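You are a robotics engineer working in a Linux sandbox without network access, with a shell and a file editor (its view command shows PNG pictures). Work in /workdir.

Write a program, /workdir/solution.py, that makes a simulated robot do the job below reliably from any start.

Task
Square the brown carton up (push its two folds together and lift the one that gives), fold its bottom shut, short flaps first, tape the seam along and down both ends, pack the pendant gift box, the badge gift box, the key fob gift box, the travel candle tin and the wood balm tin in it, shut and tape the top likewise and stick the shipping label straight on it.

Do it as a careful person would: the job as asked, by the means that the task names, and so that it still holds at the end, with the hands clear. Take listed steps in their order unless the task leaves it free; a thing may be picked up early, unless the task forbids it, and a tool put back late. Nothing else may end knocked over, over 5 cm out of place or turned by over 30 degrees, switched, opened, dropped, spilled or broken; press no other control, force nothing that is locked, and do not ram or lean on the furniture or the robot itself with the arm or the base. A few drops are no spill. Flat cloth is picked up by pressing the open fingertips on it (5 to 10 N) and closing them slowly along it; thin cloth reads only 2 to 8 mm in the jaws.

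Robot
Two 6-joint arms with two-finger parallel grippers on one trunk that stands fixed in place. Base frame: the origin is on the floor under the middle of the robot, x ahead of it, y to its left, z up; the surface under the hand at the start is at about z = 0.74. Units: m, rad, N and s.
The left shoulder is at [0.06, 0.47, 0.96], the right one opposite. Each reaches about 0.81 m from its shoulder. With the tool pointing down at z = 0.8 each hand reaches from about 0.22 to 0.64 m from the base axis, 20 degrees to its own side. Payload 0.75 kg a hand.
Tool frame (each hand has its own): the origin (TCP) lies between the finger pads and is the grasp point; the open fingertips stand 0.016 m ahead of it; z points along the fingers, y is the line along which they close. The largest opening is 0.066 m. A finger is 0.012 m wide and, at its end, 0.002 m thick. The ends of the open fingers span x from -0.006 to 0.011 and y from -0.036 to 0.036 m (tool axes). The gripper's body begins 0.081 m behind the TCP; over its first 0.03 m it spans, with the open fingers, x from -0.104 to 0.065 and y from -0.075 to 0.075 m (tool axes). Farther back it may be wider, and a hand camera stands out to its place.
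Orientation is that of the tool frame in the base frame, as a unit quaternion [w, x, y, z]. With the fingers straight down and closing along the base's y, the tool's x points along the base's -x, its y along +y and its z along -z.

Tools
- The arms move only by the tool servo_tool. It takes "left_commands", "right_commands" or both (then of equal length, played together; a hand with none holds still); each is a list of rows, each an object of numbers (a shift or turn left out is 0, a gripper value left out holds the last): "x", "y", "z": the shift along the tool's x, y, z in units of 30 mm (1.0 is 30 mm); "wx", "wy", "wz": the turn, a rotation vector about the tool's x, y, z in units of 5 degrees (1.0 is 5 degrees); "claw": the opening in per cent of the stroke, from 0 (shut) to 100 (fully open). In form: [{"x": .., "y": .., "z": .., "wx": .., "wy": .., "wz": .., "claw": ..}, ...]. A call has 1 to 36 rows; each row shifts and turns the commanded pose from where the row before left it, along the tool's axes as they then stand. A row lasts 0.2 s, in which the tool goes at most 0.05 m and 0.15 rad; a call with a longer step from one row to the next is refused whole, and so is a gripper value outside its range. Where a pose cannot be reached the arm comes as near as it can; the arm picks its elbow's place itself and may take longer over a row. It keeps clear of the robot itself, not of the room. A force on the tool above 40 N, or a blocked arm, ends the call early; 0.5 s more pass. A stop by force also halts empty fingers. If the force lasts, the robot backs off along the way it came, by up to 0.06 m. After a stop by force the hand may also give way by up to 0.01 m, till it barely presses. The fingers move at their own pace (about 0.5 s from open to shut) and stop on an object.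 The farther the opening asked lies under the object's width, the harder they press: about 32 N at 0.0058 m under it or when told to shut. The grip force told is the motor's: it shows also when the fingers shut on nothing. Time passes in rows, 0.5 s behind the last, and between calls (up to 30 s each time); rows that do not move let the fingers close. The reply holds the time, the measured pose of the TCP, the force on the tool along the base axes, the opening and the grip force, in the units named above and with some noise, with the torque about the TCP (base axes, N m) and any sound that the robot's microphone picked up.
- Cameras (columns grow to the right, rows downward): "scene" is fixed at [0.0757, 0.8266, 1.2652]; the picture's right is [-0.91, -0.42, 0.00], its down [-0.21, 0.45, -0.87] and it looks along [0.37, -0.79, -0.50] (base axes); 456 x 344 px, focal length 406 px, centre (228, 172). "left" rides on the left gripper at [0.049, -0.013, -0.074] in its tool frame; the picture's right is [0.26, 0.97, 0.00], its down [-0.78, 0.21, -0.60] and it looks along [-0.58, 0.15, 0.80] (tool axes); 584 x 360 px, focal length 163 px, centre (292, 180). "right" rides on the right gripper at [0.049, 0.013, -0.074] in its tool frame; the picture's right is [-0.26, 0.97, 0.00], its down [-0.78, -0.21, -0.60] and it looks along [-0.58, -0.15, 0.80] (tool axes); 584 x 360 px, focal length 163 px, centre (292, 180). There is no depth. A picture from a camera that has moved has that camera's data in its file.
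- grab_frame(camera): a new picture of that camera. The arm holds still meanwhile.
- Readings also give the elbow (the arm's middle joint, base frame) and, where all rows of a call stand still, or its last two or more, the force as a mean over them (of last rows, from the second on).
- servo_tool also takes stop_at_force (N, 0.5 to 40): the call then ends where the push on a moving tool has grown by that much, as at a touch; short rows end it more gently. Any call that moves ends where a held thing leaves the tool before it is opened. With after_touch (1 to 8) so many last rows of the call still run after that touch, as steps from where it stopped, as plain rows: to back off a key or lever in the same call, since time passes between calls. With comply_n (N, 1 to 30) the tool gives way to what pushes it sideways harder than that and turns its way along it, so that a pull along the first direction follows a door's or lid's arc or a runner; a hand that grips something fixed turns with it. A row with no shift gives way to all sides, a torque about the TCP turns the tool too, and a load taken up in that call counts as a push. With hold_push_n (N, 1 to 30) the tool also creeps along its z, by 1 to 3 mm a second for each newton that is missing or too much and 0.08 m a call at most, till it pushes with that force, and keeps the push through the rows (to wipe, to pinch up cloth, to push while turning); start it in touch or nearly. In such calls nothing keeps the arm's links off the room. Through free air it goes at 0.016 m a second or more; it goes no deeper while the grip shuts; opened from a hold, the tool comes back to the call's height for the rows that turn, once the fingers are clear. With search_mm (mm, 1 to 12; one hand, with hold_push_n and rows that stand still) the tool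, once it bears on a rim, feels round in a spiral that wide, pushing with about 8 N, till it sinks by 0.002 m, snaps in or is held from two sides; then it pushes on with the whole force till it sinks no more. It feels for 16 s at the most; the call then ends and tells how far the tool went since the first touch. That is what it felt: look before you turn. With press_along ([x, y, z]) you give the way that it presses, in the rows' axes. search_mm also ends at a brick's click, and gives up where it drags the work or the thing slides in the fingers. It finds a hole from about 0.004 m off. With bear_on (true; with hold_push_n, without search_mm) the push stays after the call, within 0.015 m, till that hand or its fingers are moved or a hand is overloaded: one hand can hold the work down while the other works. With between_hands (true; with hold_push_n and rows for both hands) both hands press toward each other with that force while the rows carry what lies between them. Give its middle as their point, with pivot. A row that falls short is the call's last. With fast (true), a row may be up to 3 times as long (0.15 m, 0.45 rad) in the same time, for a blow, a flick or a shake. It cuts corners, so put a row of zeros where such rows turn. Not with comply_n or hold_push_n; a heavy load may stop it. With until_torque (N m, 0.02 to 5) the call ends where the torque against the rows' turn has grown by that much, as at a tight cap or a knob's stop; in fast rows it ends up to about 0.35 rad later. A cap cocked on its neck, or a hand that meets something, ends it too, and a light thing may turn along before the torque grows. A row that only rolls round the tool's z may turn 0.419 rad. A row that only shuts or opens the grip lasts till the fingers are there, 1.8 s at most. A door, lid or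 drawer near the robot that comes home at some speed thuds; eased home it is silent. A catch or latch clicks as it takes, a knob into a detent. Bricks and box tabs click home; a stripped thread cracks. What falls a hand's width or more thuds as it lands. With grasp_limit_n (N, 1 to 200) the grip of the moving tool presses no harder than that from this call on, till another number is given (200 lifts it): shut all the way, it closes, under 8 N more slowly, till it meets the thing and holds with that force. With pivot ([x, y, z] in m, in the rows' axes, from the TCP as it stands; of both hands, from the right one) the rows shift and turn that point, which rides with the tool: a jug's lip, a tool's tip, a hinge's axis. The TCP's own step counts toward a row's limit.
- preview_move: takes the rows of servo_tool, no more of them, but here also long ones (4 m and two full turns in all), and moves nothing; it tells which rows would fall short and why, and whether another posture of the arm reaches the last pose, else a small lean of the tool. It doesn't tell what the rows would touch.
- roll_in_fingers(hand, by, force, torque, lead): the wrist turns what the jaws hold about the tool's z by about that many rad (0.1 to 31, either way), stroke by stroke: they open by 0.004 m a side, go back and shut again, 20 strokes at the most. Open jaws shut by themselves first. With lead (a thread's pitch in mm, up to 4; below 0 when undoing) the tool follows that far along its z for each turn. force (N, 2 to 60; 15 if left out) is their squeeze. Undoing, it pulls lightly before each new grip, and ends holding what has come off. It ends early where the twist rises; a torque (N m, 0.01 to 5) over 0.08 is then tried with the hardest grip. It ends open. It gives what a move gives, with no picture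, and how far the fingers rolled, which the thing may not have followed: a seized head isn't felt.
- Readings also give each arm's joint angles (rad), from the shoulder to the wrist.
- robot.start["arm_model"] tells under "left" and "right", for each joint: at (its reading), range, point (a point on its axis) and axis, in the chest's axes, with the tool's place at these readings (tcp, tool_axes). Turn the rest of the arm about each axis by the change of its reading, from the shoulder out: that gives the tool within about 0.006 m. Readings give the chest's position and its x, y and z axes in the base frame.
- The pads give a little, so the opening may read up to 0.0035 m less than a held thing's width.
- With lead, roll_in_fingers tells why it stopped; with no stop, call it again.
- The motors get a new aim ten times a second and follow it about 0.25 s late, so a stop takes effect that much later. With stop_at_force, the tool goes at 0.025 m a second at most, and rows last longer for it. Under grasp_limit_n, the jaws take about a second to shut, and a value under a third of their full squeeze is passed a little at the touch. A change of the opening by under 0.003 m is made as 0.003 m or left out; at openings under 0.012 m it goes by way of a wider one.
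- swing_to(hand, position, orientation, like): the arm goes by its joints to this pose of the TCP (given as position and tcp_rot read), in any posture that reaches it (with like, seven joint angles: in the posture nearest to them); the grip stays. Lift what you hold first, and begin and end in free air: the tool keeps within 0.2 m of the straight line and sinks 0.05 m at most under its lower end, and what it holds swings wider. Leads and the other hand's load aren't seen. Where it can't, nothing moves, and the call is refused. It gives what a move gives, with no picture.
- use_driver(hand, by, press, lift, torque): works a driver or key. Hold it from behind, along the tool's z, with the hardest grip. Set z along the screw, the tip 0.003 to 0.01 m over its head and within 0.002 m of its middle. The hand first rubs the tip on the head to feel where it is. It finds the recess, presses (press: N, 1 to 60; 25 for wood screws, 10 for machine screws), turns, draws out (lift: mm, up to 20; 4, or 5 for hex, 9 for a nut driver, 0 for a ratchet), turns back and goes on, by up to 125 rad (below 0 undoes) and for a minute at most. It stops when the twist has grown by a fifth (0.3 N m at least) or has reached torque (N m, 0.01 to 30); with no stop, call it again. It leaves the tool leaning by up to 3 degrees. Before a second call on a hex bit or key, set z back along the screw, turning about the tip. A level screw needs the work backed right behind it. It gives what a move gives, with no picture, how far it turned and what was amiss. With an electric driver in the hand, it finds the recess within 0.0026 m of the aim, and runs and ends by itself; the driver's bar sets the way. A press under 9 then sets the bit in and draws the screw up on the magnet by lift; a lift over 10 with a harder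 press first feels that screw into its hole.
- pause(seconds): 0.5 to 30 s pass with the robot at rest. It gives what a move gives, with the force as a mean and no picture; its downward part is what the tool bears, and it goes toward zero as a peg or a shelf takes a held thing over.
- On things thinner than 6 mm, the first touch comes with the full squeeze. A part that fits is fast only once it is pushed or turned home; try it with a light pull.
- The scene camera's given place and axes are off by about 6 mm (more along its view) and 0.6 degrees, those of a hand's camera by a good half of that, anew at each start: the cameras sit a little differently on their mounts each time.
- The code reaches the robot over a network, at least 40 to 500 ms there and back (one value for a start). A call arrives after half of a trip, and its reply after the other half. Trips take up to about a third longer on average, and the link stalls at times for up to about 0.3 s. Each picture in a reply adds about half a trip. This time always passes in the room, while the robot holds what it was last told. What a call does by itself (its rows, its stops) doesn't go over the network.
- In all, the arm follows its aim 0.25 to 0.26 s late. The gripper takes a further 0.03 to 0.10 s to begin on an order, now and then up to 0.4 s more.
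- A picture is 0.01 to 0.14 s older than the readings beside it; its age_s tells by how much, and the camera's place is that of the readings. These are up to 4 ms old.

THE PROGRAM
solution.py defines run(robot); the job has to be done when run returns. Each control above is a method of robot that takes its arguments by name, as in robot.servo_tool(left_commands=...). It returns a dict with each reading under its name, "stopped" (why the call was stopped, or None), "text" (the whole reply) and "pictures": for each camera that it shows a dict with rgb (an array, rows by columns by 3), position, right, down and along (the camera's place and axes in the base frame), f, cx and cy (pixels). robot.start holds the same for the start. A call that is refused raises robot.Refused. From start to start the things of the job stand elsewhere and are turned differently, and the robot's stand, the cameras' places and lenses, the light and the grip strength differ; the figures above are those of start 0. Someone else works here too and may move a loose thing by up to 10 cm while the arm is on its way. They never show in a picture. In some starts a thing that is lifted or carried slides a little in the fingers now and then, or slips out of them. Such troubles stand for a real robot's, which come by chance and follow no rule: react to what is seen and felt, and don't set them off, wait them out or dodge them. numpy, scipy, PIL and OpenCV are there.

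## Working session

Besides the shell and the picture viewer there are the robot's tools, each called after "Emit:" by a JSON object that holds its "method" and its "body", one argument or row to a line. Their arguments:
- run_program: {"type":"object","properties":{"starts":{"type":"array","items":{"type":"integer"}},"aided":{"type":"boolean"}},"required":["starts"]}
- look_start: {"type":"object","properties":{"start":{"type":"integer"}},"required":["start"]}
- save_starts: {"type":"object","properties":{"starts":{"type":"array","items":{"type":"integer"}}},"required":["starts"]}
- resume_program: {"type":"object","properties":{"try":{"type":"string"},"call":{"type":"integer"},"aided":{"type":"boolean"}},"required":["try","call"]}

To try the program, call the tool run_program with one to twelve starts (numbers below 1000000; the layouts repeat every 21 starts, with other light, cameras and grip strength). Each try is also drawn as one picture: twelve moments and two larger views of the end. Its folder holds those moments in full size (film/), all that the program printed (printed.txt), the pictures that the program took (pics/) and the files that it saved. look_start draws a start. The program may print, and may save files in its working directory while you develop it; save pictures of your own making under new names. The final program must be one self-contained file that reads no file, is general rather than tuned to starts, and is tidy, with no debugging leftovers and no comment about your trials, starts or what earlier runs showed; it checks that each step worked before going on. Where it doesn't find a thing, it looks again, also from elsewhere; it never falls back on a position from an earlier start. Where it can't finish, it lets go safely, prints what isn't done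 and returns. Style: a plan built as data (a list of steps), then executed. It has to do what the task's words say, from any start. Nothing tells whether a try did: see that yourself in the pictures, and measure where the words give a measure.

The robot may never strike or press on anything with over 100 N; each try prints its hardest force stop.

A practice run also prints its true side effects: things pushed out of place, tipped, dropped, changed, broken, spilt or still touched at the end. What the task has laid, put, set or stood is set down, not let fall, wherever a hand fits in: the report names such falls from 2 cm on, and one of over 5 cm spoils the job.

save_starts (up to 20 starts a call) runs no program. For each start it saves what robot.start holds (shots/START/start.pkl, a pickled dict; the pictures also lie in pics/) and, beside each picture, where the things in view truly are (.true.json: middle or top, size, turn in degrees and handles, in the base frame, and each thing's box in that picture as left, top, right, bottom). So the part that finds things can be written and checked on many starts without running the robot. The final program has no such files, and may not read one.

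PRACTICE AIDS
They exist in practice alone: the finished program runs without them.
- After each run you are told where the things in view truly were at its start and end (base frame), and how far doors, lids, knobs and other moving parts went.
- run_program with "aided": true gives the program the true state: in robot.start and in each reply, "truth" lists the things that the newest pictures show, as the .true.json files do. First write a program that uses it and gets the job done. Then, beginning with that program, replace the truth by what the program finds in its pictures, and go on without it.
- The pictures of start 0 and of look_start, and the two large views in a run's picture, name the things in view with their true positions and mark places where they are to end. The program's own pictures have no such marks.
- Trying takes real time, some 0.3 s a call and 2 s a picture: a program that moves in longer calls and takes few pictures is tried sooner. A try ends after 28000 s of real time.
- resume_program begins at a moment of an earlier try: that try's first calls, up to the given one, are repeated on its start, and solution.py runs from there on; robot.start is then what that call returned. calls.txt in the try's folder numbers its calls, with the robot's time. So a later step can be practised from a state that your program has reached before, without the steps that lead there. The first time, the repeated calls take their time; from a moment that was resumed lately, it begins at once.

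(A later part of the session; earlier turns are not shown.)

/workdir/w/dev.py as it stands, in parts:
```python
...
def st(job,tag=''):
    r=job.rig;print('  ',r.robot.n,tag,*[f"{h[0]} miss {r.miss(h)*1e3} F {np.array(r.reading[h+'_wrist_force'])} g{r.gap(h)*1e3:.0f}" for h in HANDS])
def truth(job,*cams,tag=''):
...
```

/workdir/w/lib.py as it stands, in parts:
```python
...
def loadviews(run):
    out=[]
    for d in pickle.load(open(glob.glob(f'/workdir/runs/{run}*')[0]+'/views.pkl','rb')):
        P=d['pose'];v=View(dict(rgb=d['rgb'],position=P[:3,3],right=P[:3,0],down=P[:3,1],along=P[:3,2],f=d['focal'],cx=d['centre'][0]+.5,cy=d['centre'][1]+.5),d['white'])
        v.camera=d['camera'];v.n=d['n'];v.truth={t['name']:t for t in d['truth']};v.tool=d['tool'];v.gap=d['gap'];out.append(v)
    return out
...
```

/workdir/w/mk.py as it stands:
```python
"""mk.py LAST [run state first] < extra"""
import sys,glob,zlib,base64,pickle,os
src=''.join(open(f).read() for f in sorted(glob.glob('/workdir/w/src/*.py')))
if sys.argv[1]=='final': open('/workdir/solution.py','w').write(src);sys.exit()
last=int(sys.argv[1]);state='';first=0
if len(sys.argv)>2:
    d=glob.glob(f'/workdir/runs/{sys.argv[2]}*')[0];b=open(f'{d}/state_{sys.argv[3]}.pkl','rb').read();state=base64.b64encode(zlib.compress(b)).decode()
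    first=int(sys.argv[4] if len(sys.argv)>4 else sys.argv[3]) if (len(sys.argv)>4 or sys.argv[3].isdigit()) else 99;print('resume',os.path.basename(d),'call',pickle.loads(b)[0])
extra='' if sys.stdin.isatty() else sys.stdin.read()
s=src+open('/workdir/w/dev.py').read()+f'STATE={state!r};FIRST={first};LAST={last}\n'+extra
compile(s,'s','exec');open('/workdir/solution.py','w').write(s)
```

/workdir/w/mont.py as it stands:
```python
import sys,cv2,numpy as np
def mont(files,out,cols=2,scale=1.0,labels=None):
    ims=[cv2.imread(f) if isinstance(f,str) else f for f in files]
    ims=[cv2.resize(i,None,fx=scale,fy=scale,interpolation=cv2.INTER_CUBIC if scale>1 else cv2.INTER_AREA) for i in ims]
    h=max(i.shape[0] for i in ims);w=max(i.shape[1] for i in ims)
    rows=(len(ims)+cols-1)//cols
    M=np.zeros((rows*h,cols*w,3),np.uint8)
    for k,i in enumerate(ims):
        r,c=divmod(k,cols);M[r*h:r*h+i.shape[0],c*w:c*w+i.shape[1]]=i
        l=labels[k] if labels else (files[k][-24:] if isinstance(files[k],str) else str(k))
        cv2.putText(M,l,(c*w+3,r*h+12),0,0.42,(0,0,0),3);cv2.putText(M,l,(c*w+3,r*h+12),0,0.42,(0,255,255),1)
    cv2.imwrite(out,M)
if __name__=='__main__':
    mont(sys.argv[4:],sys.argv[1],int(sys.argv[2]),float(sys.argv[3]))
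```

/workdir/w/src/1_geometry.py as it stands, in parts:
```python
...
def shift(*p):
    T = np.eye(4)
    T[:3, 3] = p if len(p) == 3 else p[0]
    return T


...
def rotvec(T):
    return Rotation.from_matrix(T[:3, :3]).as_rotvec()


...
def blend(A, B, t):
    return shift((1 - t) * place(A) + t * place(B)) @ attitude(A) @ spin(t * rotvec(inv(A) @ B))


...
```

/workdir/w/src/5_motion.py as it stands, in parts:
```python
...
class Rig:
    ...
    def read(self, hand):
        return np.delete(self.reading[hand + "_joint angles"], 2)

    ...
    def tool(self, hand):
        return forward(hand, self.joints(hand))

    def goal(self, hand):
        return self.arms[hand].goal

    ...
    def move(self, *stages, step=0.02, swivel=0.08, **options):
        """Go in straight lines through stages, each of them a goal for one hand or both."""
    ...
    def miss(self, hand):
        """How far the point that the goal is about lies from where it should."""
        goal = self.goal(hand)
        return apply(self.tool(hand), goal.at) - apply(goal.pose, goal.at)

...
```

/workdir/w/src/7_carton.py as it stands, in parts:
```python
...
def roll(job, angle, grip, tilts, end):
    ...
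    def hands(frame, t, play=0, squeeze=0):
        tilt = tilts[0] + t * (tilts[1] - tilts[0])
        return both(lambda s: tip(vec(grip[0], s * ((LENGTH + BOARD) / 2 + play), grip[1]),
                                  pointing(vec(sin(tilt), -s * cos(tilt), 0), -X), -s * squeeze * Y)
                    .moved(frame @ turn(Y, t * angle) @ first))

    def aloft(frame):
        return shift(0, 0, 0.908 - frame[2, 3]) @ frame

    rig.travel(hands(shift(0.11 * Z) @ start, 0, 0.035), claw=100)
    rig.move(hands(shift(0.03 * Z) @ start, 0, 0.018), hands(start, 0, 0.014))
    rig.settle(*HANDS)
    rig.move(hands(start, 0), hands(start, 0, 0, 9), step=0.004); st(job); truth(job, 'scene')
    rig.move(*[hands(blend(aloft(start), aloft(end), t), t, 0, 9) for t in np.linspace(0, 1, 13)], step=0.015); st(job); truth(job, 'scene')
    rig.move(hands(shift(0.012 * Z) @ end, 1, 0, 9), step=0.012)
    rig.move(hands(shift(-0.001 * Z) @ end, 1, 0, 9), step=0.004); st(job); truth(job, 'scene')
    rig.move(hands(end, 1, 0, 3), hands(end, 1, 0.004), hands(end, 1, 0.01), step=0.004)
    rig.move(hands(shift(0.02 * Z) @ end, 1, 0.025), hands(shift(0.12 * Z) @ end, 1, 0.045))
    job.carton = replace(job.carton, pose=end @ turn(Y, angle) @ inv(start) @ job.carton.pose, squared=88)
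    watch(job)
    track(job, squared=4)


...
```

```bash
cd /workdir; for r in 028 029 030 031; do echo == $r; sed -n '/^def run/,$p' runs/${r}_*/solution.py | head -24; cut -c1-170 runs/${r}_*/printed.txt | head -24; done
```

```text
== 028
def run(robot):
    b=Bot(robot);c,M=cpose(b);M=Rz(deg(np.arctan2(M[1,2],M[0,2])))@M0
    by(b,left=[0,.03,.08],right=[0,-.04,.03],step=.02,quiet=True)
    k=dict(w=.018,up=-.012)
    b.go(**ends(c+Z*.07,M,-.04,**k),claw={'left':100,'right':100},quiet=True)
    G=ends(c,M,-.015,**k);b.go(**G,quiet=True);st(b)
    b.go(**ends(c,M,.012,**k),step=.008,quiet=True);st(b);cpose(b)
    c1=A(.42,0,.91)
    b.go(**ends(c*A(1,1,0)+Z*.90,M,.012,**k),step=.015,quiet=True);st(b);cpose(b)
    path(b,[ends(c1,Ry(p)@M0,.012,**k) for p in range(0,91,6)],quiet=True);st(b);c,M=cpose(b)
    if c[2]<.88: return
    M=Ry(90)@M0;c=A(.42,0,.868-(c[2]-.91)-.008)
    b.go(**ends(c,M,.012,**k),step=.008,quiet=True);st(b);cpose(b)
    b.go(**ends(c,M,-.03,**k),step=.008,quiet=True);st(b);c,M=cpose(b)
    S=lambda *a: shorts(c,M,*a)
    b.go(**ends(c+Z*.1,M,-.04,tilt=-20,**k),quiet=True)
    b.go(**S(-20,.06,60),claw={'left':0,'right':0},quiet=True);st(b)
    path(b,[S(a,.055,60-a*.35) for a in range(-10,91,10)],quiet=True,step=.01);st(b);cpose(b)
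    path(b,[S(a,.05,28-(a-90)*.25) for a in range(90,141,10)],quiet=True,step=.01);st(b);cpose(b)
    path(b,[S(a,.05,25) for a in range(130,40,-10)],quiet=True,step=.01);st(b);cpose(b)
   >> 1 c [0.413 0.003 0.819] l [0.03 1.   0.02] h [ 1.   -0.03 -0.  ] wall 85.8 
   4 l err [ 0.  3. 10.] [ 0. -1.  0.] F [-4.1  1.9  3.2] r err [-1. -3.  8.] [-0. -1.  0.] F [-4.2 -0.8  3.4] 
   5 l err [15. 19. 10.] [-0. -1.  2.] F [-4.8 12.   3.5] r err [ 11. -15.   9.] [ 1. -1. -1.] F [ -6.3 -12.6   5. ] 
   >> 6 c [0.426 0.005 0.819] l [ 0.05  1.   -0.  ] h [ 1.   -0.05 -0.  ] wall 90.4 
   7 l err [18. 19.  1.] [ 0. -0.  3.] F [ 7.1  7.2 -6.9] r err [ 13. -16.   1.] [ 0. -0. -2.] F [ 3.9 -6.7 -5.7] 
   >> 8 c [0.429 0.006 0.89 ] l [0.04 1.   0.  ] h [ 1.   -0.04 -0.01] wall 89.9 
   9 l err [11. 18.  9.] [ 0. -1.  2.] F [-5.  10.7  3.3] r err [ 10. -17.   7.] [ 0. -1. -2.] F [ -4.4 -11.6   2.1] 
   >> 10 c [0.417 0.003 0.909] l [0.   1.   0.07] h [ 0.01  0.07 -1.  ] wall 90.5 
   11 l err [0. 0. 0.] [0. 0. 0.] F [ 2.   0.4 -1.6] r err [0. 0. 0.] [0. 0. 0.] F [0.6 0.1 2. ] stopped in row 7 (right hand): the force on the tool passed its limit at 
   >> 12 c [0.422 0.005 0.869] l [-0.01  1.   -0.03] h [-0.   -0.03 -1.  ] wall 89.0 
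   13 l err [0. 0. 0.] [0. 0. 0.] F [-2.7  0.9  1.2] r err [0. 0. 0.] [0. 0. 0.] F [-0.6 -1.6  1.9] stopped in row 7 (right hand): the force on the tool passed its limit 
   >> 14 c [0.422 0.005 0.866] l [-0.01  1.    0.  ] h [ 0.  0. -1.] wall 88.8 
   16 l err [ 1.  1. -6.] [0. 1. 0.] F [ 6.5 -2.2 -2.7] r err [ 1. -1. -5.] [-0.  1. -0.] F [ 6.2  2.3 -1.5] 
   17 l err [6. 8. 5.] [-0. -1.  1.] F [-5.   7.1  2.4] r err [ 8. -9.  4.] [ 0. -1. -1.] F [-5.1 -7.9  2.3] 
   >> 18 c [0.422 0.005 0.866] l [-0.01  1.   -0.  ] h [ 0. -0. -1.] wall 88.8 rb 85.6 lb 83.9
   19 l err [-0. -1.  5.] [-1. -1.  0.] F [-4.3  2.9  1.4] r err [0. 1. 5.] [ 1. -1. -1.] F [-5.7 -3.8  1.9] 
   >> 20 c [0.415 0.005 0.866] l [-0.01  1.    0.  ] h [-0.  0. -1.] wall 88.8 rb 130.8 lb 133.3
   21 l err [ -2.  -0. -13.] [1. 1. 0.] F [ 2.7 -3.1 -3.2] r err [ -0.  -0. -12.] [-1.  1. -0.] F [ 4.8  4.5 -1.5] 
   >> 22 c [0.416 0.006 0.866] l [-0.02  1.    0.  ] h [-0.  0. -1.] wall 88.7 lb 72.8 rb 71.8
== 029
def run(robot):
    b=Bot(robot);c,M=cpose(b)
    S=lambda *a,**k: longs(c,M,*a,**k)
    G=S(0,.11,dy=.04);b.go(**G,quiet=True)
    b.go(**S(-15,.11),quiet=True);b.go(**S(-20,.055),quiet=True);st(b)
    path(b,[S(a,.055) for a in range(-10,61,10)],quiet=True,step=.01);st(b);cpose(b)
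    path(b,[S(a,.055) for a in range(70,96,5)],quiet=True,step=.01);st(b);cpose(b)
    path(b,[S(a,.055) for a in range(100,116,5)],quiet=True,step=.01);st(b);cpose(b)
    path(b,[S(a,.055,t=35,dy=.03) for a in range(120,136,5)],quiet=True,step=.01);st(b);cpose(b)
    path(b,[S(a,.055,dy=.03) for a in range(130,0,-10)],quiet=True,step=.01);st(b);cpose(b)
   >> 1 c [0.416 0.006 0.866] l [-0.02  1.    0.  ] h [-0.  0. -1.] wall 88.7 lb 72.8 rb 71.8
  !! right row 1 reach 0.606 [0.59 0.99 0.2  0.6  1.51 0.67]
   4 l err [-6.  2. 44.] [-1. -2. -0.] F [ 0.5 -0.4  2.3] r err [12. -2. 41.] [-0.  0. -0.] F [12.3  9.   1.9] 
   5 l err [-7.  4. 39.] [-0. -1. -0.] F [-5.3  3.9 -1.8] r err [11. -2. 44.] [-1.  0.  0.] F [9.8 7.9 0.5] 
   >> 6 c [0.416 0.006 0.866] l [-0.01  1.   -0.  ] h [ 0.  0. -1.] wall 88.7 lb 72.8 rb 71.8 ft 2
   7 l err [-4.  0. 46.] [-1. -2. -0.] F [ 1.6 -1.1  2. ] r err [11. -2. 47.] [-0. -0.  0.] F [7.5 6.4 0.5] 
   >> 8 c [0.416 0.006 0.866] l [-0.01  1.   -0.  ] h [ 0.  0. -1.] wall 88.7 lb 72.8 rb 71.8 ft 2
   9 l err [-2.  1. 46.] [-1. -1.  0.] F [ 2.1 -0.6  3.9] r err [10.  0. 61.] [ 1. -1.  0.] F [ 2.1 -0.7  2.6] 
   >> 10 c [0.416 0.006 0.866] l [-0.01  1.    0.  ] h [-0.  0. -1.] wall 88.7 lb 72.8 rb 71.8 ft 2
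   11 l err [ 1.  1. 46.] [-1. -2.  0.] F [ 3.1 -0.7  3.2] r err [ 6. -1. 56.] [ 0. -1.  0.] F [-7.4 -6.4 -0.4] 
   >> 12 c [0.415 0.009 0.866] l [-0.01  1.    0.  ] h [-0.  0. -1.] wall 87.4 lb 77.8 rb 71.7 ft 1.7
   13 l err [-2.  1. 31.] [ 0. -1.  0.] F [ 5.6 -5.6  0.8] r err [ 7. -2. 57.] [ 0. -1.  0.] F [-9.4 -7.5 -2.7] 
   >> 14 c [0.413 0.009 0.866] l [0.02 1.   0.  ] h [-0.  0. -1.] wall 87.4 lb 79.8 rb 71.7 ft 1.2
== 030
def run(robot):
    b=Bot(robot);c,M=cpose(b)
    S=lambda *a,**k: longs(c,M,*a,**k)
    b.go(**S(0,.095,t=55,dy=.05),quiet=True);st(b)
    b.go(**S(-10,.095,t=55),quiet=True);b.go(**S(-17,.055,t=50),quiet=True);st(b);print(b.last['text'][:200])
    path(b,[S(a,.055) for a in range(-10,61,10)],quiet=True,step=.01);st(b);cpose(b)
    path(b,[S(a,.055) for a in range(70,96,5)],quiet=True,step=.01);st(b);cpose(b)
    path(b,[S(a,.055) for a in range(100,116,5)],quiet=True,step=.01);st(b);cpose(b)
    path(b,[S(a,.055,dy=.03) for a in range(110,0,-10)],quiet=True,step=.01);st(b);cpose(b)
    b.go(**S(0,.11,t=55,dy=.05),quiet=True)
    b.go(right=(A(.62,-.05,1.05),DOWN),left=b.cmd['left'],quiet=True);st(b);print(b.last['text'])
   >> 1 c [0.416 0.006 0.866] l [-0.01  1.    0.  ] h [-0.  0. -1.] wall 88.7 lb 72.8 rb 71.8
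   2 l err [2. 2. 5.] [ 0. -1. -0.] F [ 5.2 -4.1  0.1] r err [-2. -4. 11.] [-0. -1. -0.] F [-8.4 -4.1 -2.2] 
   4 l err [ 2.  4. 14.] [-1. -1. -0.] F [-1.9  3.1  0.1] r err [ 2. -2. 18.] [ 1. -1.  0.] F [1.2 1.5 2.3] 
clock: 91.3
left_position: [0.3198, 0.0403, 0.9932]
left_tcp_rot: [0.012, -0.002, 0.903, -0.43]
left_wrist_force: [-1.9, 3.1, 0.1]
left_ft_torque: [-0.01, 0.14, -0.08]
left_finger_gap: 0.0
left_grip_f
   5 l err [-23. -13.  31.] [-2. -1. -2.] F [-20.3  14.7  14.1] r err [ 54. -43.  24.] [ 2. -2. -8.] F [21.9 -0.1  9.8] 
   >> 6 c [ 0.427 -0.021  0.866] l [ 0.25  0.97 -0.  ] h [ 0. -0. -1.] wall 89.9 bb 9.2 fb 9.2 lb 72.8 rb 72.2
   7 l err [0. 0. 0.] [0. 0. 0.] F [ 0.6 -0.4 -0.7] r err [0. 0. 0.] [0. 0. 0.] F [0.1 0.7 2.6] stopped in row 6 (right hand): the arm was blocked (hand on something outs
   >> 8 c [ 0.436 -0.026  0.866] l [ 0.33  0.94 -0.  ] h [-0.  0. -1.] wall 90.3 fb 7.5 bb 7.3 lb 72.8 rb 72.1
   9 l err [0. 0. 0.] [0. 0. 0.] F [ 0.9 -0.7  1.8] r err [0. 0. 0.] [0. 0. 0.] F [ 3.4 -1.2 -0.5] stopped in row 13 (right hand): the arm was blocked (hand on something 
   >> 10 c [ 0.438 -0.029  0.866] l [ 0.37  0.93 -0.  ] h [-0.  0. -1.] wall 90.3 fb 7.3 bb 6.7 lb 72.8 rb 71.9
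   11 l err [0. 0. 0.] [0. 0. 0.] F [-0.3  2.5  1.2] r err [0. 0. 0.] [0. 0. 0.] F [ 2.3 -0.6  2.2] stopped in row 13 (right hand): the arm was blocked (hand on something
   >> 12 c [ 0.435 -0.027  0.867] l [0.41 0.91 0.  ] h [-0.  0. -1.] wall 90.5 fb 6.6 bb 7 lb 72.8 rb 71.8 ft 1.1
  !! right row 2 reach 0.614 [0.55 0.97 0.2  0.54 1.6  0.66]
  !! right row 3 reach 0.639 [0.57 0.96 0.2  0.45 1.67 0.67]
  !! right row 4 reach 0.663 [0.58 0.96 0.2  0.36 1.73 0.68]
  !! right row 5 reach 0.687 [0.6  0.96 0.2  0.27 1.79 0.68]
  !! right row 6 reach 0.711 [0.61 0.96 0.2  0.18 1.85 0.67]
  !! right row 7 reach 0.735 [0.63 0.97 0.2  0.09 1.91 0.66]
== 031
def run(robot):
    b=Bot(robot);c,M=cpose(b)
    C=lambda *a,**k: crease(c,M,*a,**k);cl=lambda v:{'left':v,'right':v}
    b.go(**C(.016,.04),claw=cl(85),quiet=True);st(b)
    b.go(**C(.016,-.033),quiet=True,step=.01);st(b);cpose(b)
    b.go(**C(.010,-.033),claw=cl(45),quiet=True);st(b);cpose(b)
    b.go(**C(.005,-.033,t=4),claw=cl(28),quiet=True);st(b);print(b.gap('left'),b.last['left_grip_force']);cpose(b)
    b.go(**C(.004,-.033,t=2),claw=cl(18),quiet=True);st(b);print(b.gap('left'),b.last['left_grip_force']);cpose(b)
    b.go(**C(.016,-.03),claw=cl(85),quiet=True)
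    b.go(**C(.016,.05),quiet=True,step=.015);st(b);cpose(b)
   >> 1 c [0.416 0.006 0.866] l [-0.01  1.    0.  ] h [-0.  0. -1.] wall 88.7 lb 72.8 rb 71.8
   2 l err [ 1.  4. 13.] [-1. -1.  0.] F [-7.1  7.  -2.3] r err [-1. -2. 11.] [ 1. -1.  0.] F [-7.  -6.7 -3.4] 
   3 l err [ 4. -1. 21.] [-1. -2.  0.] F [ 1.3 -0.8  5. ] r err [ 3.  0. 19.] [ 1. -2. -0.] F [1.4 0.9 4.2] 
   >> 4 c [0.417 0.005 0.866] l [-0.01  1.   -0.  ] h [ 0. -0. -1.] wall 88.7 rb 104.1 lb 103.4
   5 l err [ 6. -0. 13.] [-1. -2.  1.] F [ 7.1 -5.7  4.2] r err [ 6. -1. 14.] [ 1. -1. -1.] F [3.6 4.3 4.8] 
   >> 6 c [0.419 0.006 0.866] l [-0.02  1.    0.  ] h [-0.  0. -1.] wall 88.6 rb 125.5 lb 126.5
   7 l err [-0. -0. 13.] [-1. -1.  0.] F [-5.5  3.4 -1. ] r err [ 0.  0. 12.] [ 1. -1. -0.] F [-4.8 -3.2 -1.4] 
0.0204 5.7
   >> 8 c [0.414 0.01  0.867] l [-0.02  1.    0.  ] h [-0.  0. -1.] wall 89.2 lb 140.1 rb 151.6
   9 l err [ 2.  3. 13.] [-1. -1.  0.] F [-5.4  6.5 -1.8] r err [ 2. -2. 14.] [ 1. -1. -0.] F [-6.3 -5.7  0.6] 
0.0119 7.7
   >> 10 c [0.414 0.008 0.867] l [-0.02  1.    0.01] h [-0.    0.01 -1.  ] wall 88.7 lb 154.7 rb 152.4
   12 l err [-0.  1. -2.] [ 0.  0. -0.] F [ 1.4  0.3 -3.9] r err [-1. -1. -3.] [-0.  0.  0.] F [ 0.1 -0.4 -3.8] 
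   >> 13 c [0.412 0.008 0.866] l [-0.02  1.   -0.  ] h [ 0. -0. -1.] wall 88.4 rb 85.1 lb 86.8
```

```bash
cd /workdir; python3 - <<'E'
exec(open('w/lib.py').read())
V=[v for v in loadviews('058') if v.n in (70,72,75,82)]
mont([v.rgb[...,::-1].copy() for v in V]+['runs/058_start14/film/09_148s.png'],'w/a.png',3,1,[str(v.n) for v in V]+['f'])
E
grep -n "" runs/058_start14/calls.txt | sed -n 62,78p | cut -c1-160
```

```text
62:62 134.0 s grab_frame
63:63 134.7 s grab_frame
64:64 139.3 s servo_tool
65:65 141.7 s servo_tool
66:66 142.8 s servo_tool
67:67 144.0 s servo_tool
68:68 145.1 s servo_tool
69:69 147.1 s servo_tool
70:70 147.6 s grab_frame
71:71 155.0 s servo_tool
72:72 155.4 s grab_frame
73:73 157.2 s servo_tool
74:74 158.9 s servo_tool
75:75 159.3 s grab_frame
76:76 161.6 s servo_tool
77:77 164.2 s servo_tool
78:78 168.4 s servo_tool
```

View /workdir/w/a.png

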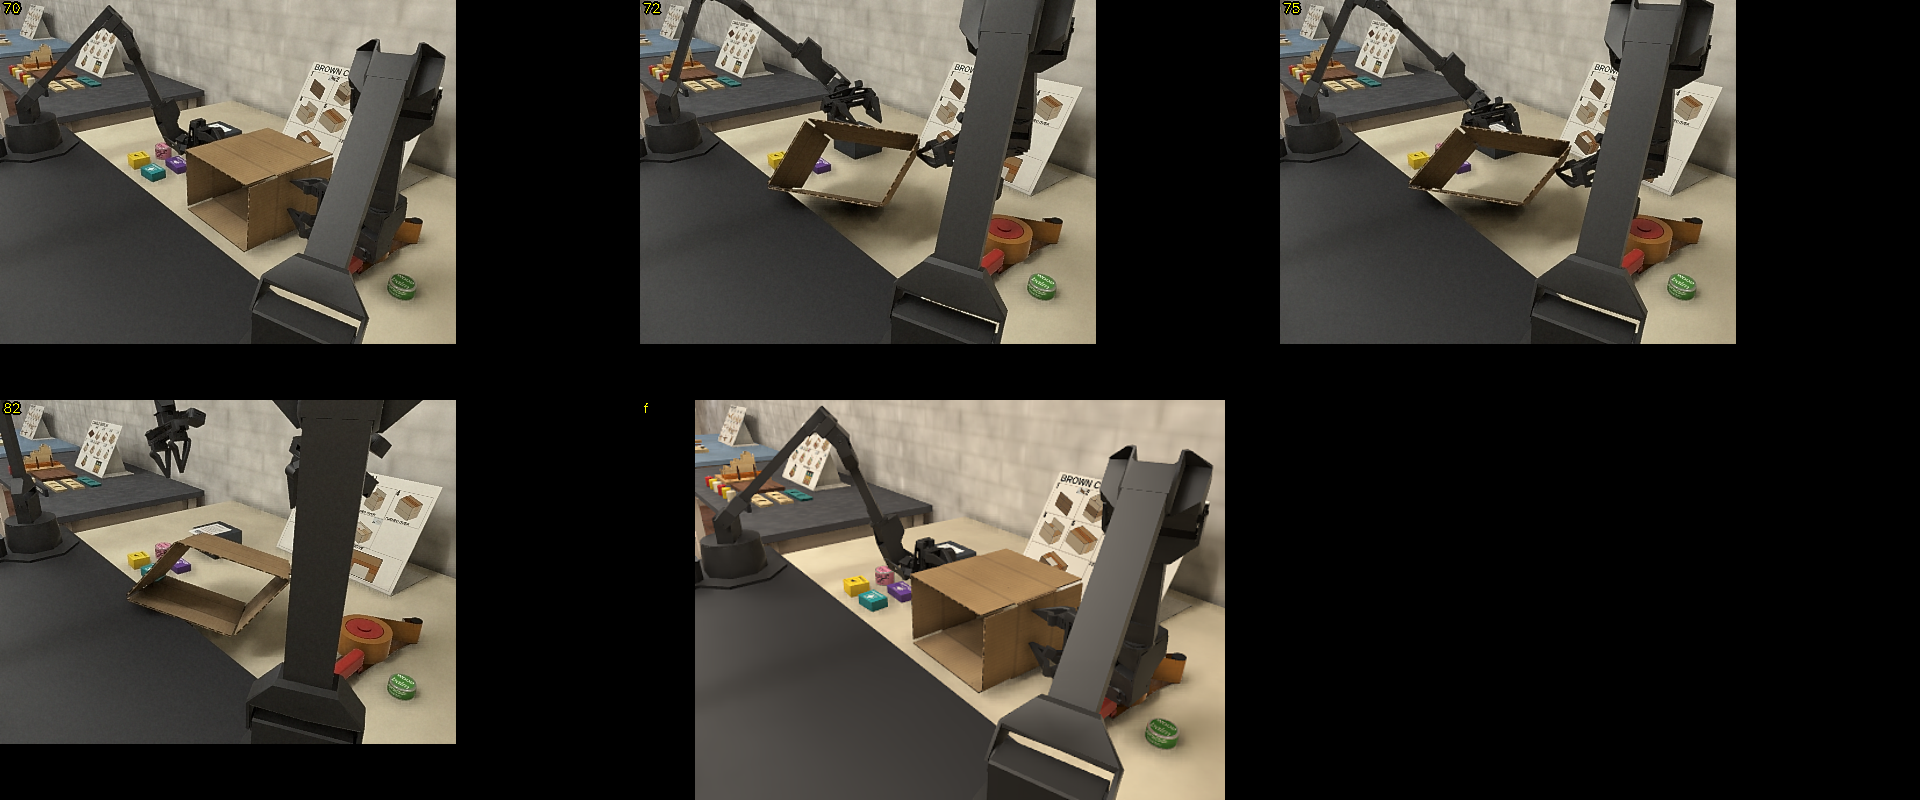

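```bash
cd /workdir; python3 - <<'E'
p='w/src/7_carton.py';s=open(p).read()
s=s.replace("""    rig.move(*[hands(blend(aloft(start), aloft(end), t), t, 0, 9) for t in np.linspace(0, 1, 13)], step=0.015); st(job); truth(job, 'scene')
""","""    for ts in ([0], [.08,.16], [.25,.33,.41], [.5,.58,.66], [.75,.83,.91,1]):
        rig.move(*[hands(blend(aloft(start), aloft(end), t), t, 0, 9) for t in ts], step=0.015); st(job); truth(job, 'scene')
""")
open(p,'w').write(s)
E
python3 w/mk.py 4 058 3 </dev/null
```

```text
resume 058_start14 call 63
```

Emit:
{"method": "resume_program", "body": {
  "try": "058_start14",
  "call": 63,
  "aided": true
}}

```text
start 14: the program ran to its end; ended at 179 s after 27 calls; force stops 0; side effects: order carton is still touched; order carton front bottom is still touched; picture: runs/059_start14/film.png
truly, at the start (base frame, m): brown carton middle [0.425, 0.105, 0.742], turned -90.0 degrees; pendant gift box middle [0.31, 0.295, 0.753], turned -86.0 degrees; brown carton inside top [0.38, 0.105, 0.818], turned -90.0 degrees; badge gift box middle [0.315, 0.39, 0.756], turned -96.0 degrees; key fob gift box middle [0.395, 0.3, 0.751], turned -93.0 degrees; travel candle tin middle [0.405, 0.4, 0.759], turned -90.0 degrees; wood balm tin middle [0.435, -0.39, 0.752], turned -90.0 degrees; shipping label middle [0.54, 0.34, 0.815], turned -90.0 degrees; brown carton back bottom flap middle [0.336, -0.045, 0.751], turned to 0.0 degrees (shut 90.0, open 0.0); brown carton right bottom flap middle [0.34, -0.08, 0.744], turned to -0.0 degrees (shut 90.0, open 0.0); brown carton front bottom flap middle [0.336, 0.105, 0.742], turned to 0.0 degrees (shut 90.0, open 0.0); brown carton back wall middle [0.425, -0.045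, 0.751], turned to 178.0 degrees (shut 90.0, open 0.0); brown carton left bottom flap middle [0.34, 0.14, 0.748], turned to 0.0 degrees (shut 90.0, open 0.0); brown carton left wall middle [0.425, 0.14, 0.748], turned to 2.0 degrees (shut 90.0, open 0.0); brown carton back top flap middle [0.514, -0.045, 0.751], turned to 0.0 degrees (shut 90.0, open 0.0); label feeder middle [0.566, 0.34, 0.777], turned -90.0 degrees
truly, at the end (base frame, m): brown carton middle [0.266, 0.024, 0.799], turned -54.0 degrees; pendant gift box middle [0.31, 0.295, 0.753], turned -86.0 degrees; brown carton inside top [0.26, -0.004, 0.884], turned -54.0 degrees; badge gift box middle [0.315, 0.39, 0.756], turned -96.0 degrees; key fob gift box middle [0.395, 0.3, 0.751], turned -93.0 degrees; travel candle tin middle [0.405, 0.4, 0.759], turned -90.0 degrees; wood balm tin middle [0.435, -0.39, 0.752], turned -90.0 degrees; shipping label middle [0.54, 0.34, 0.815], turned -90.0 degrees; brown carton back bottom flap middle [0.287, -0.082, 0.94], turned to 0.0 degrees (shut 90.0, open 0.0); brown carton right bottom flap middle [0.31, -0.142, 0.856], turned to -0.0 degrees (shut 90.0, open 0.0); brown carton left top flap middle [0.309, 0.138, 0.858], turned to 0.0 degrees (shut 90.0, open 0.0); brown carton back wall middle [0.353, -0.028, 0.914], turned to 115.7 degrees (shut 90.0, open 0.0); brown carton left wall middle [0.246, 0.086, 0.882], turned to 64.3 degrees (shut 90.0, open 0.0); brown carton right wall middle [0.372, -0.091, 0.831], turned to 64.3 degrees (shut 90.0, open 0.0); brown carton back top flap middle [0.418, 0.026, 0.888], turned to 0.8 degrees (shut 90.0, open 0.0); brown carton left bottom flap middle [0.183, 0.035, 0.907], turned to 0.0 degrees (shut 90.0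, open 0.0)
truly, parts that move: brown carton back bottom flap turns from 90 (shut) to 0 (open) degrees: 0 at the start, 0 to 0 on the way, 0 at the end; brown carton right bottom flap turns from 90 (shut) to 0 (open) degrees: -0 at the start, -0 to -0 on the way, -0 at the end; brown carton front bottom flap turns from 90 (shut) to 0 (open) degrees: 0 at the start, 0 to 0 on the way, 0 at the end; brown carton back wall turns from 90 (shut) to 0 (open) degrees: 178 at the start, 45 to 178 on the way, 115.7 at the end; brown carton left bottom flap turns from 90 (shut) to 0 (open) degrees: 0 at the start, 0 to 0 on the way, 0 at the end; brown carton left wall turns from 90 (shut) to 0 (open) degrees: 2 at the start, 2 to 135 on the way, 64.3 at the end; brown carton back top flap turns from 90 (shut) to 0 (open) degrees: 0 at the start, 0 to 0.8 on the way, 0.8 at the end; brown carton left top flap turns from 90 (shut) to 0 (open) degrees: 0 at the start, 0 to 0 on the way, 0 at the end
   69  l miss [2.8 1.7 0.9] F [ 0.7 10.8 -1.4] g66 r miss [ 1.7 -0.9  1.2] F [ -3.7 -11.8   1.2] g66
   >> 70  c [414.2 -22.4 818.7] yaw -0.8 est-true [-1.6 13.6 -0.7] [-0.1  0.   0.9] wall 89.9
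   71  l miss [ 0.6  0.7 -1.4] F [ 5.6  8.3 -6.1] g66 r miss [ 1.3 -1.9  2.1] F [ 4.1 -8.1 -4.8] g66
   >> 72  c [412.4 -23.3 907.9] yaw -0.6 est-true [  0.2  14.6 -89.9] [ 0.3 -0.2  0.6] wall 89.4
   73  l miss [-0.8  0.2 -1.7] F [ 5.6  6.2 -6.9] g66 r miss [ 3.5 -3.   0.6] F [ 4.6 -7.9 -5.3] g66
   >> 74  c [414.1 -20.2 907.5] yaw 0.3 est-true [ -1.4  11.4 -89.5] [  0.5 -14.4  -0.2] wall 88.7
   75  l miss [-3.7 -1.3 -2.4] F [-1.7 10.9 -6.9] g66 r miss [ 5.1 -4.7  0.8] F [ -0.2 -11.7  -4.6] g66
   >> 76  c [415.  -16.8 907.5] yaw 1.2 est-true [ -2.4   8.  -89.5] [  0.8 -36.8  -1. ] wall 87.9
   77  l miss [-3.6 -1.4 -2.2] F [-1.1 10.  -5.1] g66 r miss [ 4.9 -5.8  0.3] F [  1.1 -10.7  -5.7] g66
   >> 78  c [417.1 -12.6 908.1] yaw 1.2 est-true [ -4.5   3.9 -90.1] [  1.3 -59.2  -0.7] wall 87.2
   79  l miss [-17.5 -19.    2.5] F [-5.3  2.1  1.2] g66 r miss [-14.3  17.5   2.7] F [-7.1 -3.   1.4] g66
   >> 80  front [0.268, 0.024, 0.807] yaw 38.0 tilt 28 est [412.6  -8.7 742. ] 0.0 81 wall 70.7
   82  l miss [-14.6 -17.7   4.1] F [ 1.5 -0.2  2.9] g66 r miss [-14.2  16.8   2.5] F [0.7 0.4 1.8] g66
   >> 83  front [0.269, 0.025, 0.809] yaw 39.0 tilt 31 est [412.6  -8.7 742. ] 0.0 81 wall 57.400000000000006 ft 3
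      match [-29.2  26.   -5.9   1.3] [2.  6.  1.6 2.4] 65 0.08
      match [-4.   3.5 -1.  -0.6] [2.3 6.1 1.7 2.5] 57 0.08
      match [-42.8 -15.7   3.4  -0.5] [2.5 6.9 1.6 3. ] 31 0.04
      match [ 17.8 -23.9   0.1   0.3] [1.7 4.3 1.3 2. ] 22 0.03
      match [-34.6 -13.2   3.1  -0.6] [1.  9.7 1.5 3.7] 77 0.14
      match [-3.5 -3.6 -0.3 -0.4] [2.  3.5 1.3 1.7] 27 0.03
      match [  1.6 -26.8  -1.1  -0.4] [1.6 2.  1.2 1.2] 64 0.07
      match [-0.7  2.3  0.3 -0.9] [3.4 3.6 1.6 1.8] 23 0.03
      match [-13.1   6.3  -1.5  -0.4] [1.2 3.8 0.7 1.8] 40 0.07
FAILED at call 89 Trouble the carton does not look as it should ['roll:895', 'track:775']
   >> 90  front [0.266, 0.024, 0.799] yaw 36.0 tilt 21 est [344.   12.2 866. ] 0.0 88 wall 64.3
```

```bash
cd /workdir; python3 - <<'E'
p='w/dev.py';s=open(p).read()
s=s.replace("""miss {r.miss(h)*1e3} F""","""miss {r.miss(h)*1e3} {np.degrees(rotvec(r.tool(h)@inv(r.goal(h).pose)))} F""")
open(p,'w').write(s)
p='w/src/7_carton.py';s=open(p).read()
s=s.replace("""([0], [.08,.16], [.25,.33,.41], [.5,.58,.66], [.75,.83,.91,1]):""","""([0,.08,.16,.25,.33,.41,.5,.58,.66], [.72],[.78],[.84],[.9],[.95],[1]):""")
s=s.replace("""for t in ts], step=0.015); st(job); truth(job, 'scene')
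""","""for t in ts], step=0.015); st(job); truth(job, 'scene','left','right')
    return
""")
open(p,'w').write(s)
E
python3 w/mk.py 3 058 3 </dev/null
```

```text
resume 058_start14 call 63
```

Emit:
{"method": "resume_program", "body": {
  "try": "058_start14",
  "call": 63,
  "aided": true
}}

```text
start 14: the program ran to its end; ended at 175 s after 35 calls; force stops 0; side effects: order carton right bottom is still touched; picture: runs/060_start14/film.png
truly, at the start (base frame, m): brown carton middle [0.425, 0.105, 0.742], turned -90.0 degrees; pendant gift box middle [0.31, 0.295, 0.753], turned -86.0 degrees; brown carton inside top [0.38, 0.105, 0.818], turned -90.0 degrees; badge gift box middle [0.315, 0.39, 0.756], turned -96.0 degrees; key fob gift box middle [0.395, 0.3, 0.751], turned -93.0 degrees; travel candle tin middle [0.405, 0.4, 0.759], turned -90.0 degrees; wood balm tin middle [0.435, -0.39, 0.752], turned -90.0 degrees; shipping label middle [0.54, 0.34, 0.815], turned -90.0 degrees; brown carton back bottom flap middle [0.336, -0.045, 0.751], turned to 0.0 degrees (shut 90.0, open 0.0); brown carton right bottom flap middle [0.34, -0.08, 0.744], turned to -0.0 degrees (shut 90.0, open 0.0); brown carton front bottom flap middle [0.336, 0.105, 0.742], turned to 0.0 degrees (shut 90.0, open 0.0); brown carton back wall middle [0.425, -0.045, 0.751], turned to 178.0 degrees (shut 90.0, open 0.0); brown carton left bottom flap middle [0.34, 0.14, 0.748], turned to 0.0 degrees (shut 90.0, open 0.0); brown carton left wall middle [0.425, 0.14, 0.748], turned to 2.0 degrees (shut 90.0, open 0.0); brown carton back top flap middle [0.514, -0.045, 0.751], turned to 0.0 degrees (shut 90.0, open 0.0); label feeder middle [0.566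, 0.34, 0.777], turned -90.0 degrees
truly, at the end (base frame, m): brown carton middle [0.289, -0.015, 0.866], turned -52.0 degrees; pendant gift box middle [0.31, 0.295, 0.753], turned -86.0 degrees; badge gift box middle [0.315, 0.39, 0.756], turned -96.0 degrees; travel candle tin middle [0.405, 0.4, 0.759], turned -90.0 degrees; wood balm tin middle [0.435, -0.39, 0.752], turned -90.0 degrees; brown carton right bottom flap middle [0.432, -0.089, 0.951], turned to 0.0 degrees (shut 90.0, open 0.0); brown carton right wall middle [0.432, -0.089, 0.866], turned to 62.7 degrees (shut 90.0, open 0.0); brown carton back bottom flap middle [0.439, 0.015, 0.955], turned to 0.0 degrees (shut 90.0, open 0.0); brown carton back wall middle [0.439, 0.015, 0.866], turned to 117.3 degrees (shut 90.0, open 0.0); brown carton left bottom flap middle [0.297, 0.089, 0.951], turned to 0.0 degrees (shut 90.0, open 0.0); brown carton left wall middle [0.297, 0.089, 0.866], turned to 62.7 degrees (shut 90.0, open 0.0); brown carton right top flap middle [0.432, -0.089, 0.782], turned to -0.0 degrees (shut 90.0, open 0.0); brown carton front bottom flap middle [0.289, -0.015, 0.955], turned to 0.0 degrees (shut 90.0, open 0.0); brown carton back top flap middle [0.439, 0.015, 0.778], turned to -0.1 degrees (shut 90.0, open 0.0); brown carton left top flap middle [0.297, 0.089, 0.782], turned to 0.0 degrees (shut 90.0, open 0.0); brown carton front top flap middle [0.29, -0.014, 0.778], turned to 1.4 degrees (shut 90.0, open 0.0)
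truly, parts that move: brown carton back bottom flap turns from 90 (shut) to 0 (open) degrees: 0 at the start, 0 to 0 on the way, 0 at the end; brown carton right bottom flap turns from 90 (shut) to 0 (open) degrees: -0 at the start, -0 to -0 on the way, 0 at the end; brown carton front bottom flap turns from 90 (shut) to 0 (open) degrees: 0 at the start, 0 to 0 on the way, 0 at the end; brown carton back wall turns from 90 (shut) to 0 (open) degrees: 178 at the start, 89.9 to 178 on the way, 117.3 at the end; brown carton left bottom flap turns from 90 (shut) to 0 (open) degrees: 0 at the start, 0 to 0 on the way, 0 at the end; brown carton left wall turns from 90 (shut) to 0 (open) degrees: 2 at the start, 2 to 90.1 on the way, 62.7 at the end; brown carton back top flap turns from 90 (shut) to 0 (open) degrees: 0 at the start, -0.1 to 0 on the way, -0.1 at the end; brown carton right wall turns from 90 (shut) to 0 (open) degrees: 80.9 at the start, 62.6 to 90.1 on the way, 62.7 at the end
   69  l miss [2.2 1.5 2.9] [-0.2  0.   0.5] F [-3.6 12.5  0.1] g65 r miss [ 1.4 -1.5  0.7] [ 0.   0.3 -0.2] F [ -2.2 -11.1   0.6] g66
   >> 70  c [413.9 -22.8 818.9] yaw -0.6 est-true [-1.3 14.  -0.9] [0.  0.  0.6] wall 90.1
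   71  l miss [-3.9 -1.4  0.1] [ 0.2 -0.8 -0.5] F [-1.1  9.5 -5.4] g66 r miss [ 6.  -5.9  0.4] [-0.5 -0.7 -1.1] F [ -0.2 -11.1  -5.3] g66
   >> 74  c [416.7 -12.4 908.9] yaw 2.0 est-true [ -4.1   3.6 -90.9] [  1.3 -58.5  -1.6] wall 86.5
   75  l miss [-2.5  0.   0.7] [-0.  -1.  -0.4] F [-2.2 10.4 -5.1] g66 r miss [ 5.4 -4.9  4. ] [ 0.1 -1.1 -0.6] F [ -2.5 -12.1  -2.3] g66
   >> 78  c [417.1 -10.3 910.2] yaw 1.5 est-true [ -4.5   1.6 -92.2] [  1.4 -63.5  -1. ] wall 86.8
   79  l miss [-14.  -15.9   5.5] [-0.6 -0.3 -2.1] F [-4.1  1.4  0.1] g66 r miss [-13.   15.5   2.8] [ 0.2 -0.5  2.3] F [-4.2 -2.3  1.2] g66
   >> 82  front [0.289, -0.015, 0.866] yaw 38.0 tilt 90 est [412.6  -8.7 742. ] 0.0 81 wall 62.599999999999994
   83  l miss [-15.3 -16.7   3.7] [-0.3 -0.2 -2.4] F [-5.3  1.7  1.5] g66 r miss [-13.9  16.8   3.2] [ 0.2 -0.4  2.4] F [-4.9 -2.5  1.5] g66
   >> 86  front [0.289, -0.015, 0.866] yaw 38.0 tilt 90 est [412.6  -8.7 742. ] 0.0 81 wall 62.599999999999994
   87  l miss [-16.1 -17.    4.7] [-0.6 -0.3 -2.7] F [-5.5  2.6  2. ] g66 r miss [-13.8  16.1   2.5] [ 0.3 -0.2  2.1] F [-5.5 -1.8  1.4] g66
   >> 90  front [0.289, -0.015, 0.866] yaw 38.0 tilt 90 est [412.6  -8.7 742. ] 0.0 81 wall 62.599999999999994
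   91  l miss [-15.7 -17.7   5.7] [-0.5 -0.3 -2.3] F [-5.8  1.8  1.5] g66 r miss [-13.1  15.2   3. ] [ 0.3 -0.1  1.8] F [-5.8 -2.2  1.3] g66
   >> 94  front [0.289, -0.015, 0.866] yaw 38.0 tilt 90 est [412.6  -8.7 742. ] 0.0 81 wall 62.7
   95  l miss [-16.6 -17.7   4.7] [-0.7 -0.1 -2.3] F [-6.   2.4  1.2] g66 r miss [-13.4  15.4   3.5] [ 0.4 -0.1  2. ] F [-6.  -2.3  1.7] g66
   >> 98  front [0.289, -0.015, 0.866] yaw 38.0 tilt 90 est [412.6  -8.7 742. ] 0.0 81 wall 62.7
[3] stand it bottom up: done, call 98, t 173.1
   >> 98  front [0.289, -0.015, 0.866] yaw 38.0 tilt 90 est [412.6  -8.7 742. ] 0.0 81 wall 62.7
```

```bash
cd /workdir; python3 - <<'E'
p='w/src/7_carton.py';s=open(p).read()
a=s.index("    rig.move(hands(start, 0), hands(start, 0, 0, 9)");b=s.index("    rig.move(hands(shift(0.02 * Z) @ end")
s=s[:a]+"""    rig.move(hands(start, 0), hands(start, 0, 0, 15), step=0.004); st(job); truth(job, 'scene')
    for ts in np.array_split(np.linspace(0, 1, 13), 3):
        rig.move(*[hands(blend(aloft(start), aloft(end), t), t, 0, 15) for t in ts], step=0.015); st(job); truth(job, 'scene')
    rig.move(hands(shift(0.012 * Z) @ end, 1, 0, 15), step=0.012)
    rig.move(hands(shift(-0.001 * Z) @ end, 1, 0, 15), step=0.004); st(job); truth(job, 'scene')
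    rig.move(*[hands(end, 1, 0, squeeze) for squeeze in (12, 9, 6, 3, 0)], hands(end, 1, 0.012), step=0.002); st(job); truth(job, 'scene')
"""+s[b:]
open(p,'w').write(s)
E
python3 w/mk.py 4 058 3 </dev/null
```

```text
resume 058_start14 call 63
```

Emit:
{"method": "resume_program", "body": {
  "try": "058_start14",
  "call": 63,
  "aided": true
}}

```text
start 14: the program ran to its end; ended at 177 s after 24 calls; force stops 0; side effects: order carton is still touched; order carton front bottom is still touched; picture: runs/061_start14/film.png
truly, at the start (base frame, m): brown carton middle [0.425, 0.105, 0.742], turned -90.0 degrees; pendant gift box middle [0.31, 0.295, 0.753], turned -86.0 degrees; brown carton inside top [0.38, 0.105, 0.818], turned -90.0 degrees; badge gift box middle [0.315, 0.39, 0.756], turned -96.0 degrees; key fob gift box middle [0.395, 0.3, 0.751], turned -93.0 degrees; travel candle tin middle [0.405, 0.4, 0.759], turned -90.0 degrees; wood balm tin middle [0.435, -0.39, 0.752], turned -90.0 degrees; shipping label middle [0.54, 0.34, 0.815], turned -90.0 degrees; brown carton back bottom flap middle [0.336, -0.045, 0.751], turned to 0.0 degrees (shut 90.0, open 0.0); brown carton right bottom flap middle [0.34, -0.08, 0.744], turned to -0.0 degrees (shut 90.0, open 0.0); brown carton front bottom flap middle [0.336, 0.105, 0.742], turned to 0.0 degrees (shut 90.0, open 0.0); brown carton back wall middle [0.425, -0.045, 0.751], turned to 178.0 degrees (shut 90.0, open 0.0); brown carton left bottom flap middle [0.34, 0.14, 0.748], turned to 0.0 degrees (shut 90.0, open 0.0); brown carton left wall middle [0.425, 0.14, 0.748], turned to 2.0 degrees (shut 90.0, open 0.0); brown carton back top flap middle [0.514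, -0.045, 0.751], turned to 0.0 degrees (shut 90.0, open 0.0); label feeder middle [0.566, 0.34, 0.777], turned -90.0 degrees
truly, at the end (base frame, m): brown carton middle [0.255, 0.008, 0.802], turned -46.0 degrees; pendant gift box middle [0.31, 0.295, 0.753], turned -86.0 degrees; brown carton inside top [0.256, -0.025, 0.884], turned -46.0 degrees; badge gift box middle [0.315, 0.39, 0.756], turned -96.0 degrees; key fob gift box middle [0.395, 0.3, 0.751], turned -93.0 degrees; travel candle tin middle [0.405, 0.4, 0.759], turned -90.0 degrees; wood balm tin middle [0.435, -0.39, 0.752], turned -90.0 degrees; shipping label middle [0.54, 0.34, 0.815], turned -90.0 degrees; brown carton back bottom flap middle [0.292, -0.1, 0.937], turned to 0.0 degrees (shut 90.0, open 0.0); brown carton right bottom flap middle [0.322, -0.152, 0.848], turned to 0.5 degrees (shut 90.0, open 0.0); brown carton left top flap middle [0.283, 0.125, 0.868], turned to -0.0 degrees (shut 90.0, open 0.0); brown carton back wall middle [0.349, -0.036, 0.915], turned to 114.4 degrees (shut 90.0, open 0.0); brown carton right wall middle [0.377, -0.091, 0.826], turned to 65.6 degrees (shut 90.0, open 0.0); brown carton back top flap middle [0.406, 0.028, 0.891], turned to 1.2 degrees (shut 90.0, open 0.0); brown carton left wall middle [0.228, 0.063, 0.89], turned to 65.6 degrees (shut 90.0, open 0.0); brown carton front top flap middle [0.313, 0.072, 0.78], turned to 1.6 degrees (shut 90.0, open 0.0)
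truly, parts that move: brown carton back bottom flap turns from 90 (shut) to 0 (open) degrees: 0 at the start, 0 to 0 on the way, 0 at the end; brown carton right bottom flap turns from 90 (shut) to 0 (open) degrees: -0 at the start, -0 to 0.5 on the way, 0.5 at the end; brown carton front bottom flap turns from 90 (shut) to 0 (open) degrees: 0 at the start, 0 to 0 on the way, 0 at the end; brown carton back wall turns from 90 (shut) to 0 (open) degrees: 178 at the start, 89.8 to 178 on the way, 114.4 at the end; brown carton left bottom flap turns from 90 (shut) to 0 (open) degrees: 0 at the start, 0 to 0 on the way, 0 at the end; brown carton left wall turns from 90 (shut) to 0 (open) degrees: 2 at the start, 2 to 90.2 on the way, 65.6 at the end; brown carton back top flap turns from 90 (shut) to 0 (open) degrees: 0 at the start, 0 to 1.2 on the way, 1.2 at the end; brown carton right wall turns from 90 (shut) to 0 (open) degrees: 80.9 at the start, 62.4 to 90.2 on the way, 65.6 at the end
   69  l miss [2.1 0.9 3. ] [-0.1 -0.1  0.2] F [-2.9 18.5 -2.9] g66 r miss [ 2.4 -1.8  1.3] [-0.2 -0.  -0.1] F [  0.2 -17.2  -3.1] g66
   >> 70  c [414.2 -23.1 818.9] yaw -0.3 est-true [-1.6 14.4 -0.9] [0.  0.  0.4] wall 90.2
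   71  l miss [-2.  -0.2 -0.4] [-0.  -0.5 -0.3] F [ 5.5 11.3 -6.2] g66 r miss [ 3.1 -3.6 -0.2] [-0.2 -0.5 -0.4] F [ -0.4 -15.7  -5.6] g66
   >> 72  c [414.  -17.3 907.1] yaw 1.2 est-true [ -1.3   8.5 -89.1] [  0.6 -29.7  -1.1] wall 88.7
   73  l miss [-6.8 -3.6 -1.1] [ 0.3 -1.  -1.2] F [-1.3 13.8 -7.2] g66 r miss [ 8.  -7.6  3.2] [ 0.2 -1.  -1.2] F [  0.4 -17.5  -4.6] g66
   >> 74  c [415.7 -13.9 908.9] yaw 3.1 est-true [ -3.1   5.2 -90.9] [  2.4 -59.   -2.3] wall 84.5
   75  l miss [-27.4 -29.4   6.1] [-0.9 -0.2 -4.2] F [-5.7  2.5  1. ] g66 r miss [-24.1  28.5   4.7] [ 0.7 -0.7  3.6] F [-6.  -2.4  0.8] g66
   >> 76  front [0.262, 0.013, 0.822] yaw 50.0 tilt 36 est [412.6  -8.7 742. ] 0.0 81 wall 71.8
   78  l miss [-17.6 -24.1   9.6] [-1.3 -0.  -2.5] F [1.3 1.6 4. ] g65 r miss [-22.7  26.    4.3] [ 0.6 -0.1  3.5] F [-0.8 -0.3  2.3] g66
   >> 79  front [0.262, 0.014, 0.823] yaw 50.0 tilt 40 est [412.6  -8.7 742. ] 0.0 81 wall 62.400000000000006 ft 5
   80  l miss [-1.4 -0.   0. ] [-0.3 -0.2 -0.1] F [ 6.5 -3.8 -4.9] g66 r miss [ 1.4 -1.8 -0.3] [-0.2 -0.3 -0.1] F [ 7.6  2.7 -4.9] g66
   >> 81  front [0.256, 0.009, 0.803] yaw 45.0 tilt 23 est [412.6  -8.7 742. ] 0.0 81 wall 64.5 ft 2
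      match [-17.9  27.   -5.9   0.4] [2.1 5.9 1.4 2.4] 27 0.03
      match [-1.8 10.   6.5  1.4] [1.8 4.4 0.9 2. ] 55 0.07
      match [ 1.  -5.9 -0.  -0.2] [12.   6.2  6.2  3.9] 5 0.01
      match [  9.6 -16.8   3.6  -0.8] [2.  6.6 2.  3. ] 27 0.04
      match [ 1.8  6.1 -3.5  1.1] [8.8 7.3 4.6 3. ] 30 0.04
      match [  6.1 -28.5   0.3  -0.6] [2.  6.5 1.3 2.5] 52 0.07
      match [-14.9 -17.5  -2.8  -3.2] [2.3 3.9 1.2 1.9] 46 0.06
      match [ 1.7  0.8 -0.2  0.1] [3.8 4.6 2.3 2.2] 17 0.03
      match [-14.8 -14.9   0.2  -0.4] [1.1 5.5 0.8 2.3] 24 0.04
FAILED at call 86 Trouble the carton does not look as it should ['roll:895', 'track:775']
   >> 87  front [0.255, 0.008, 0.802] yaw 44.0 tilt 22 est [344.   12.2 866. ] 0.0 88 wall 65.6 ft 2
```

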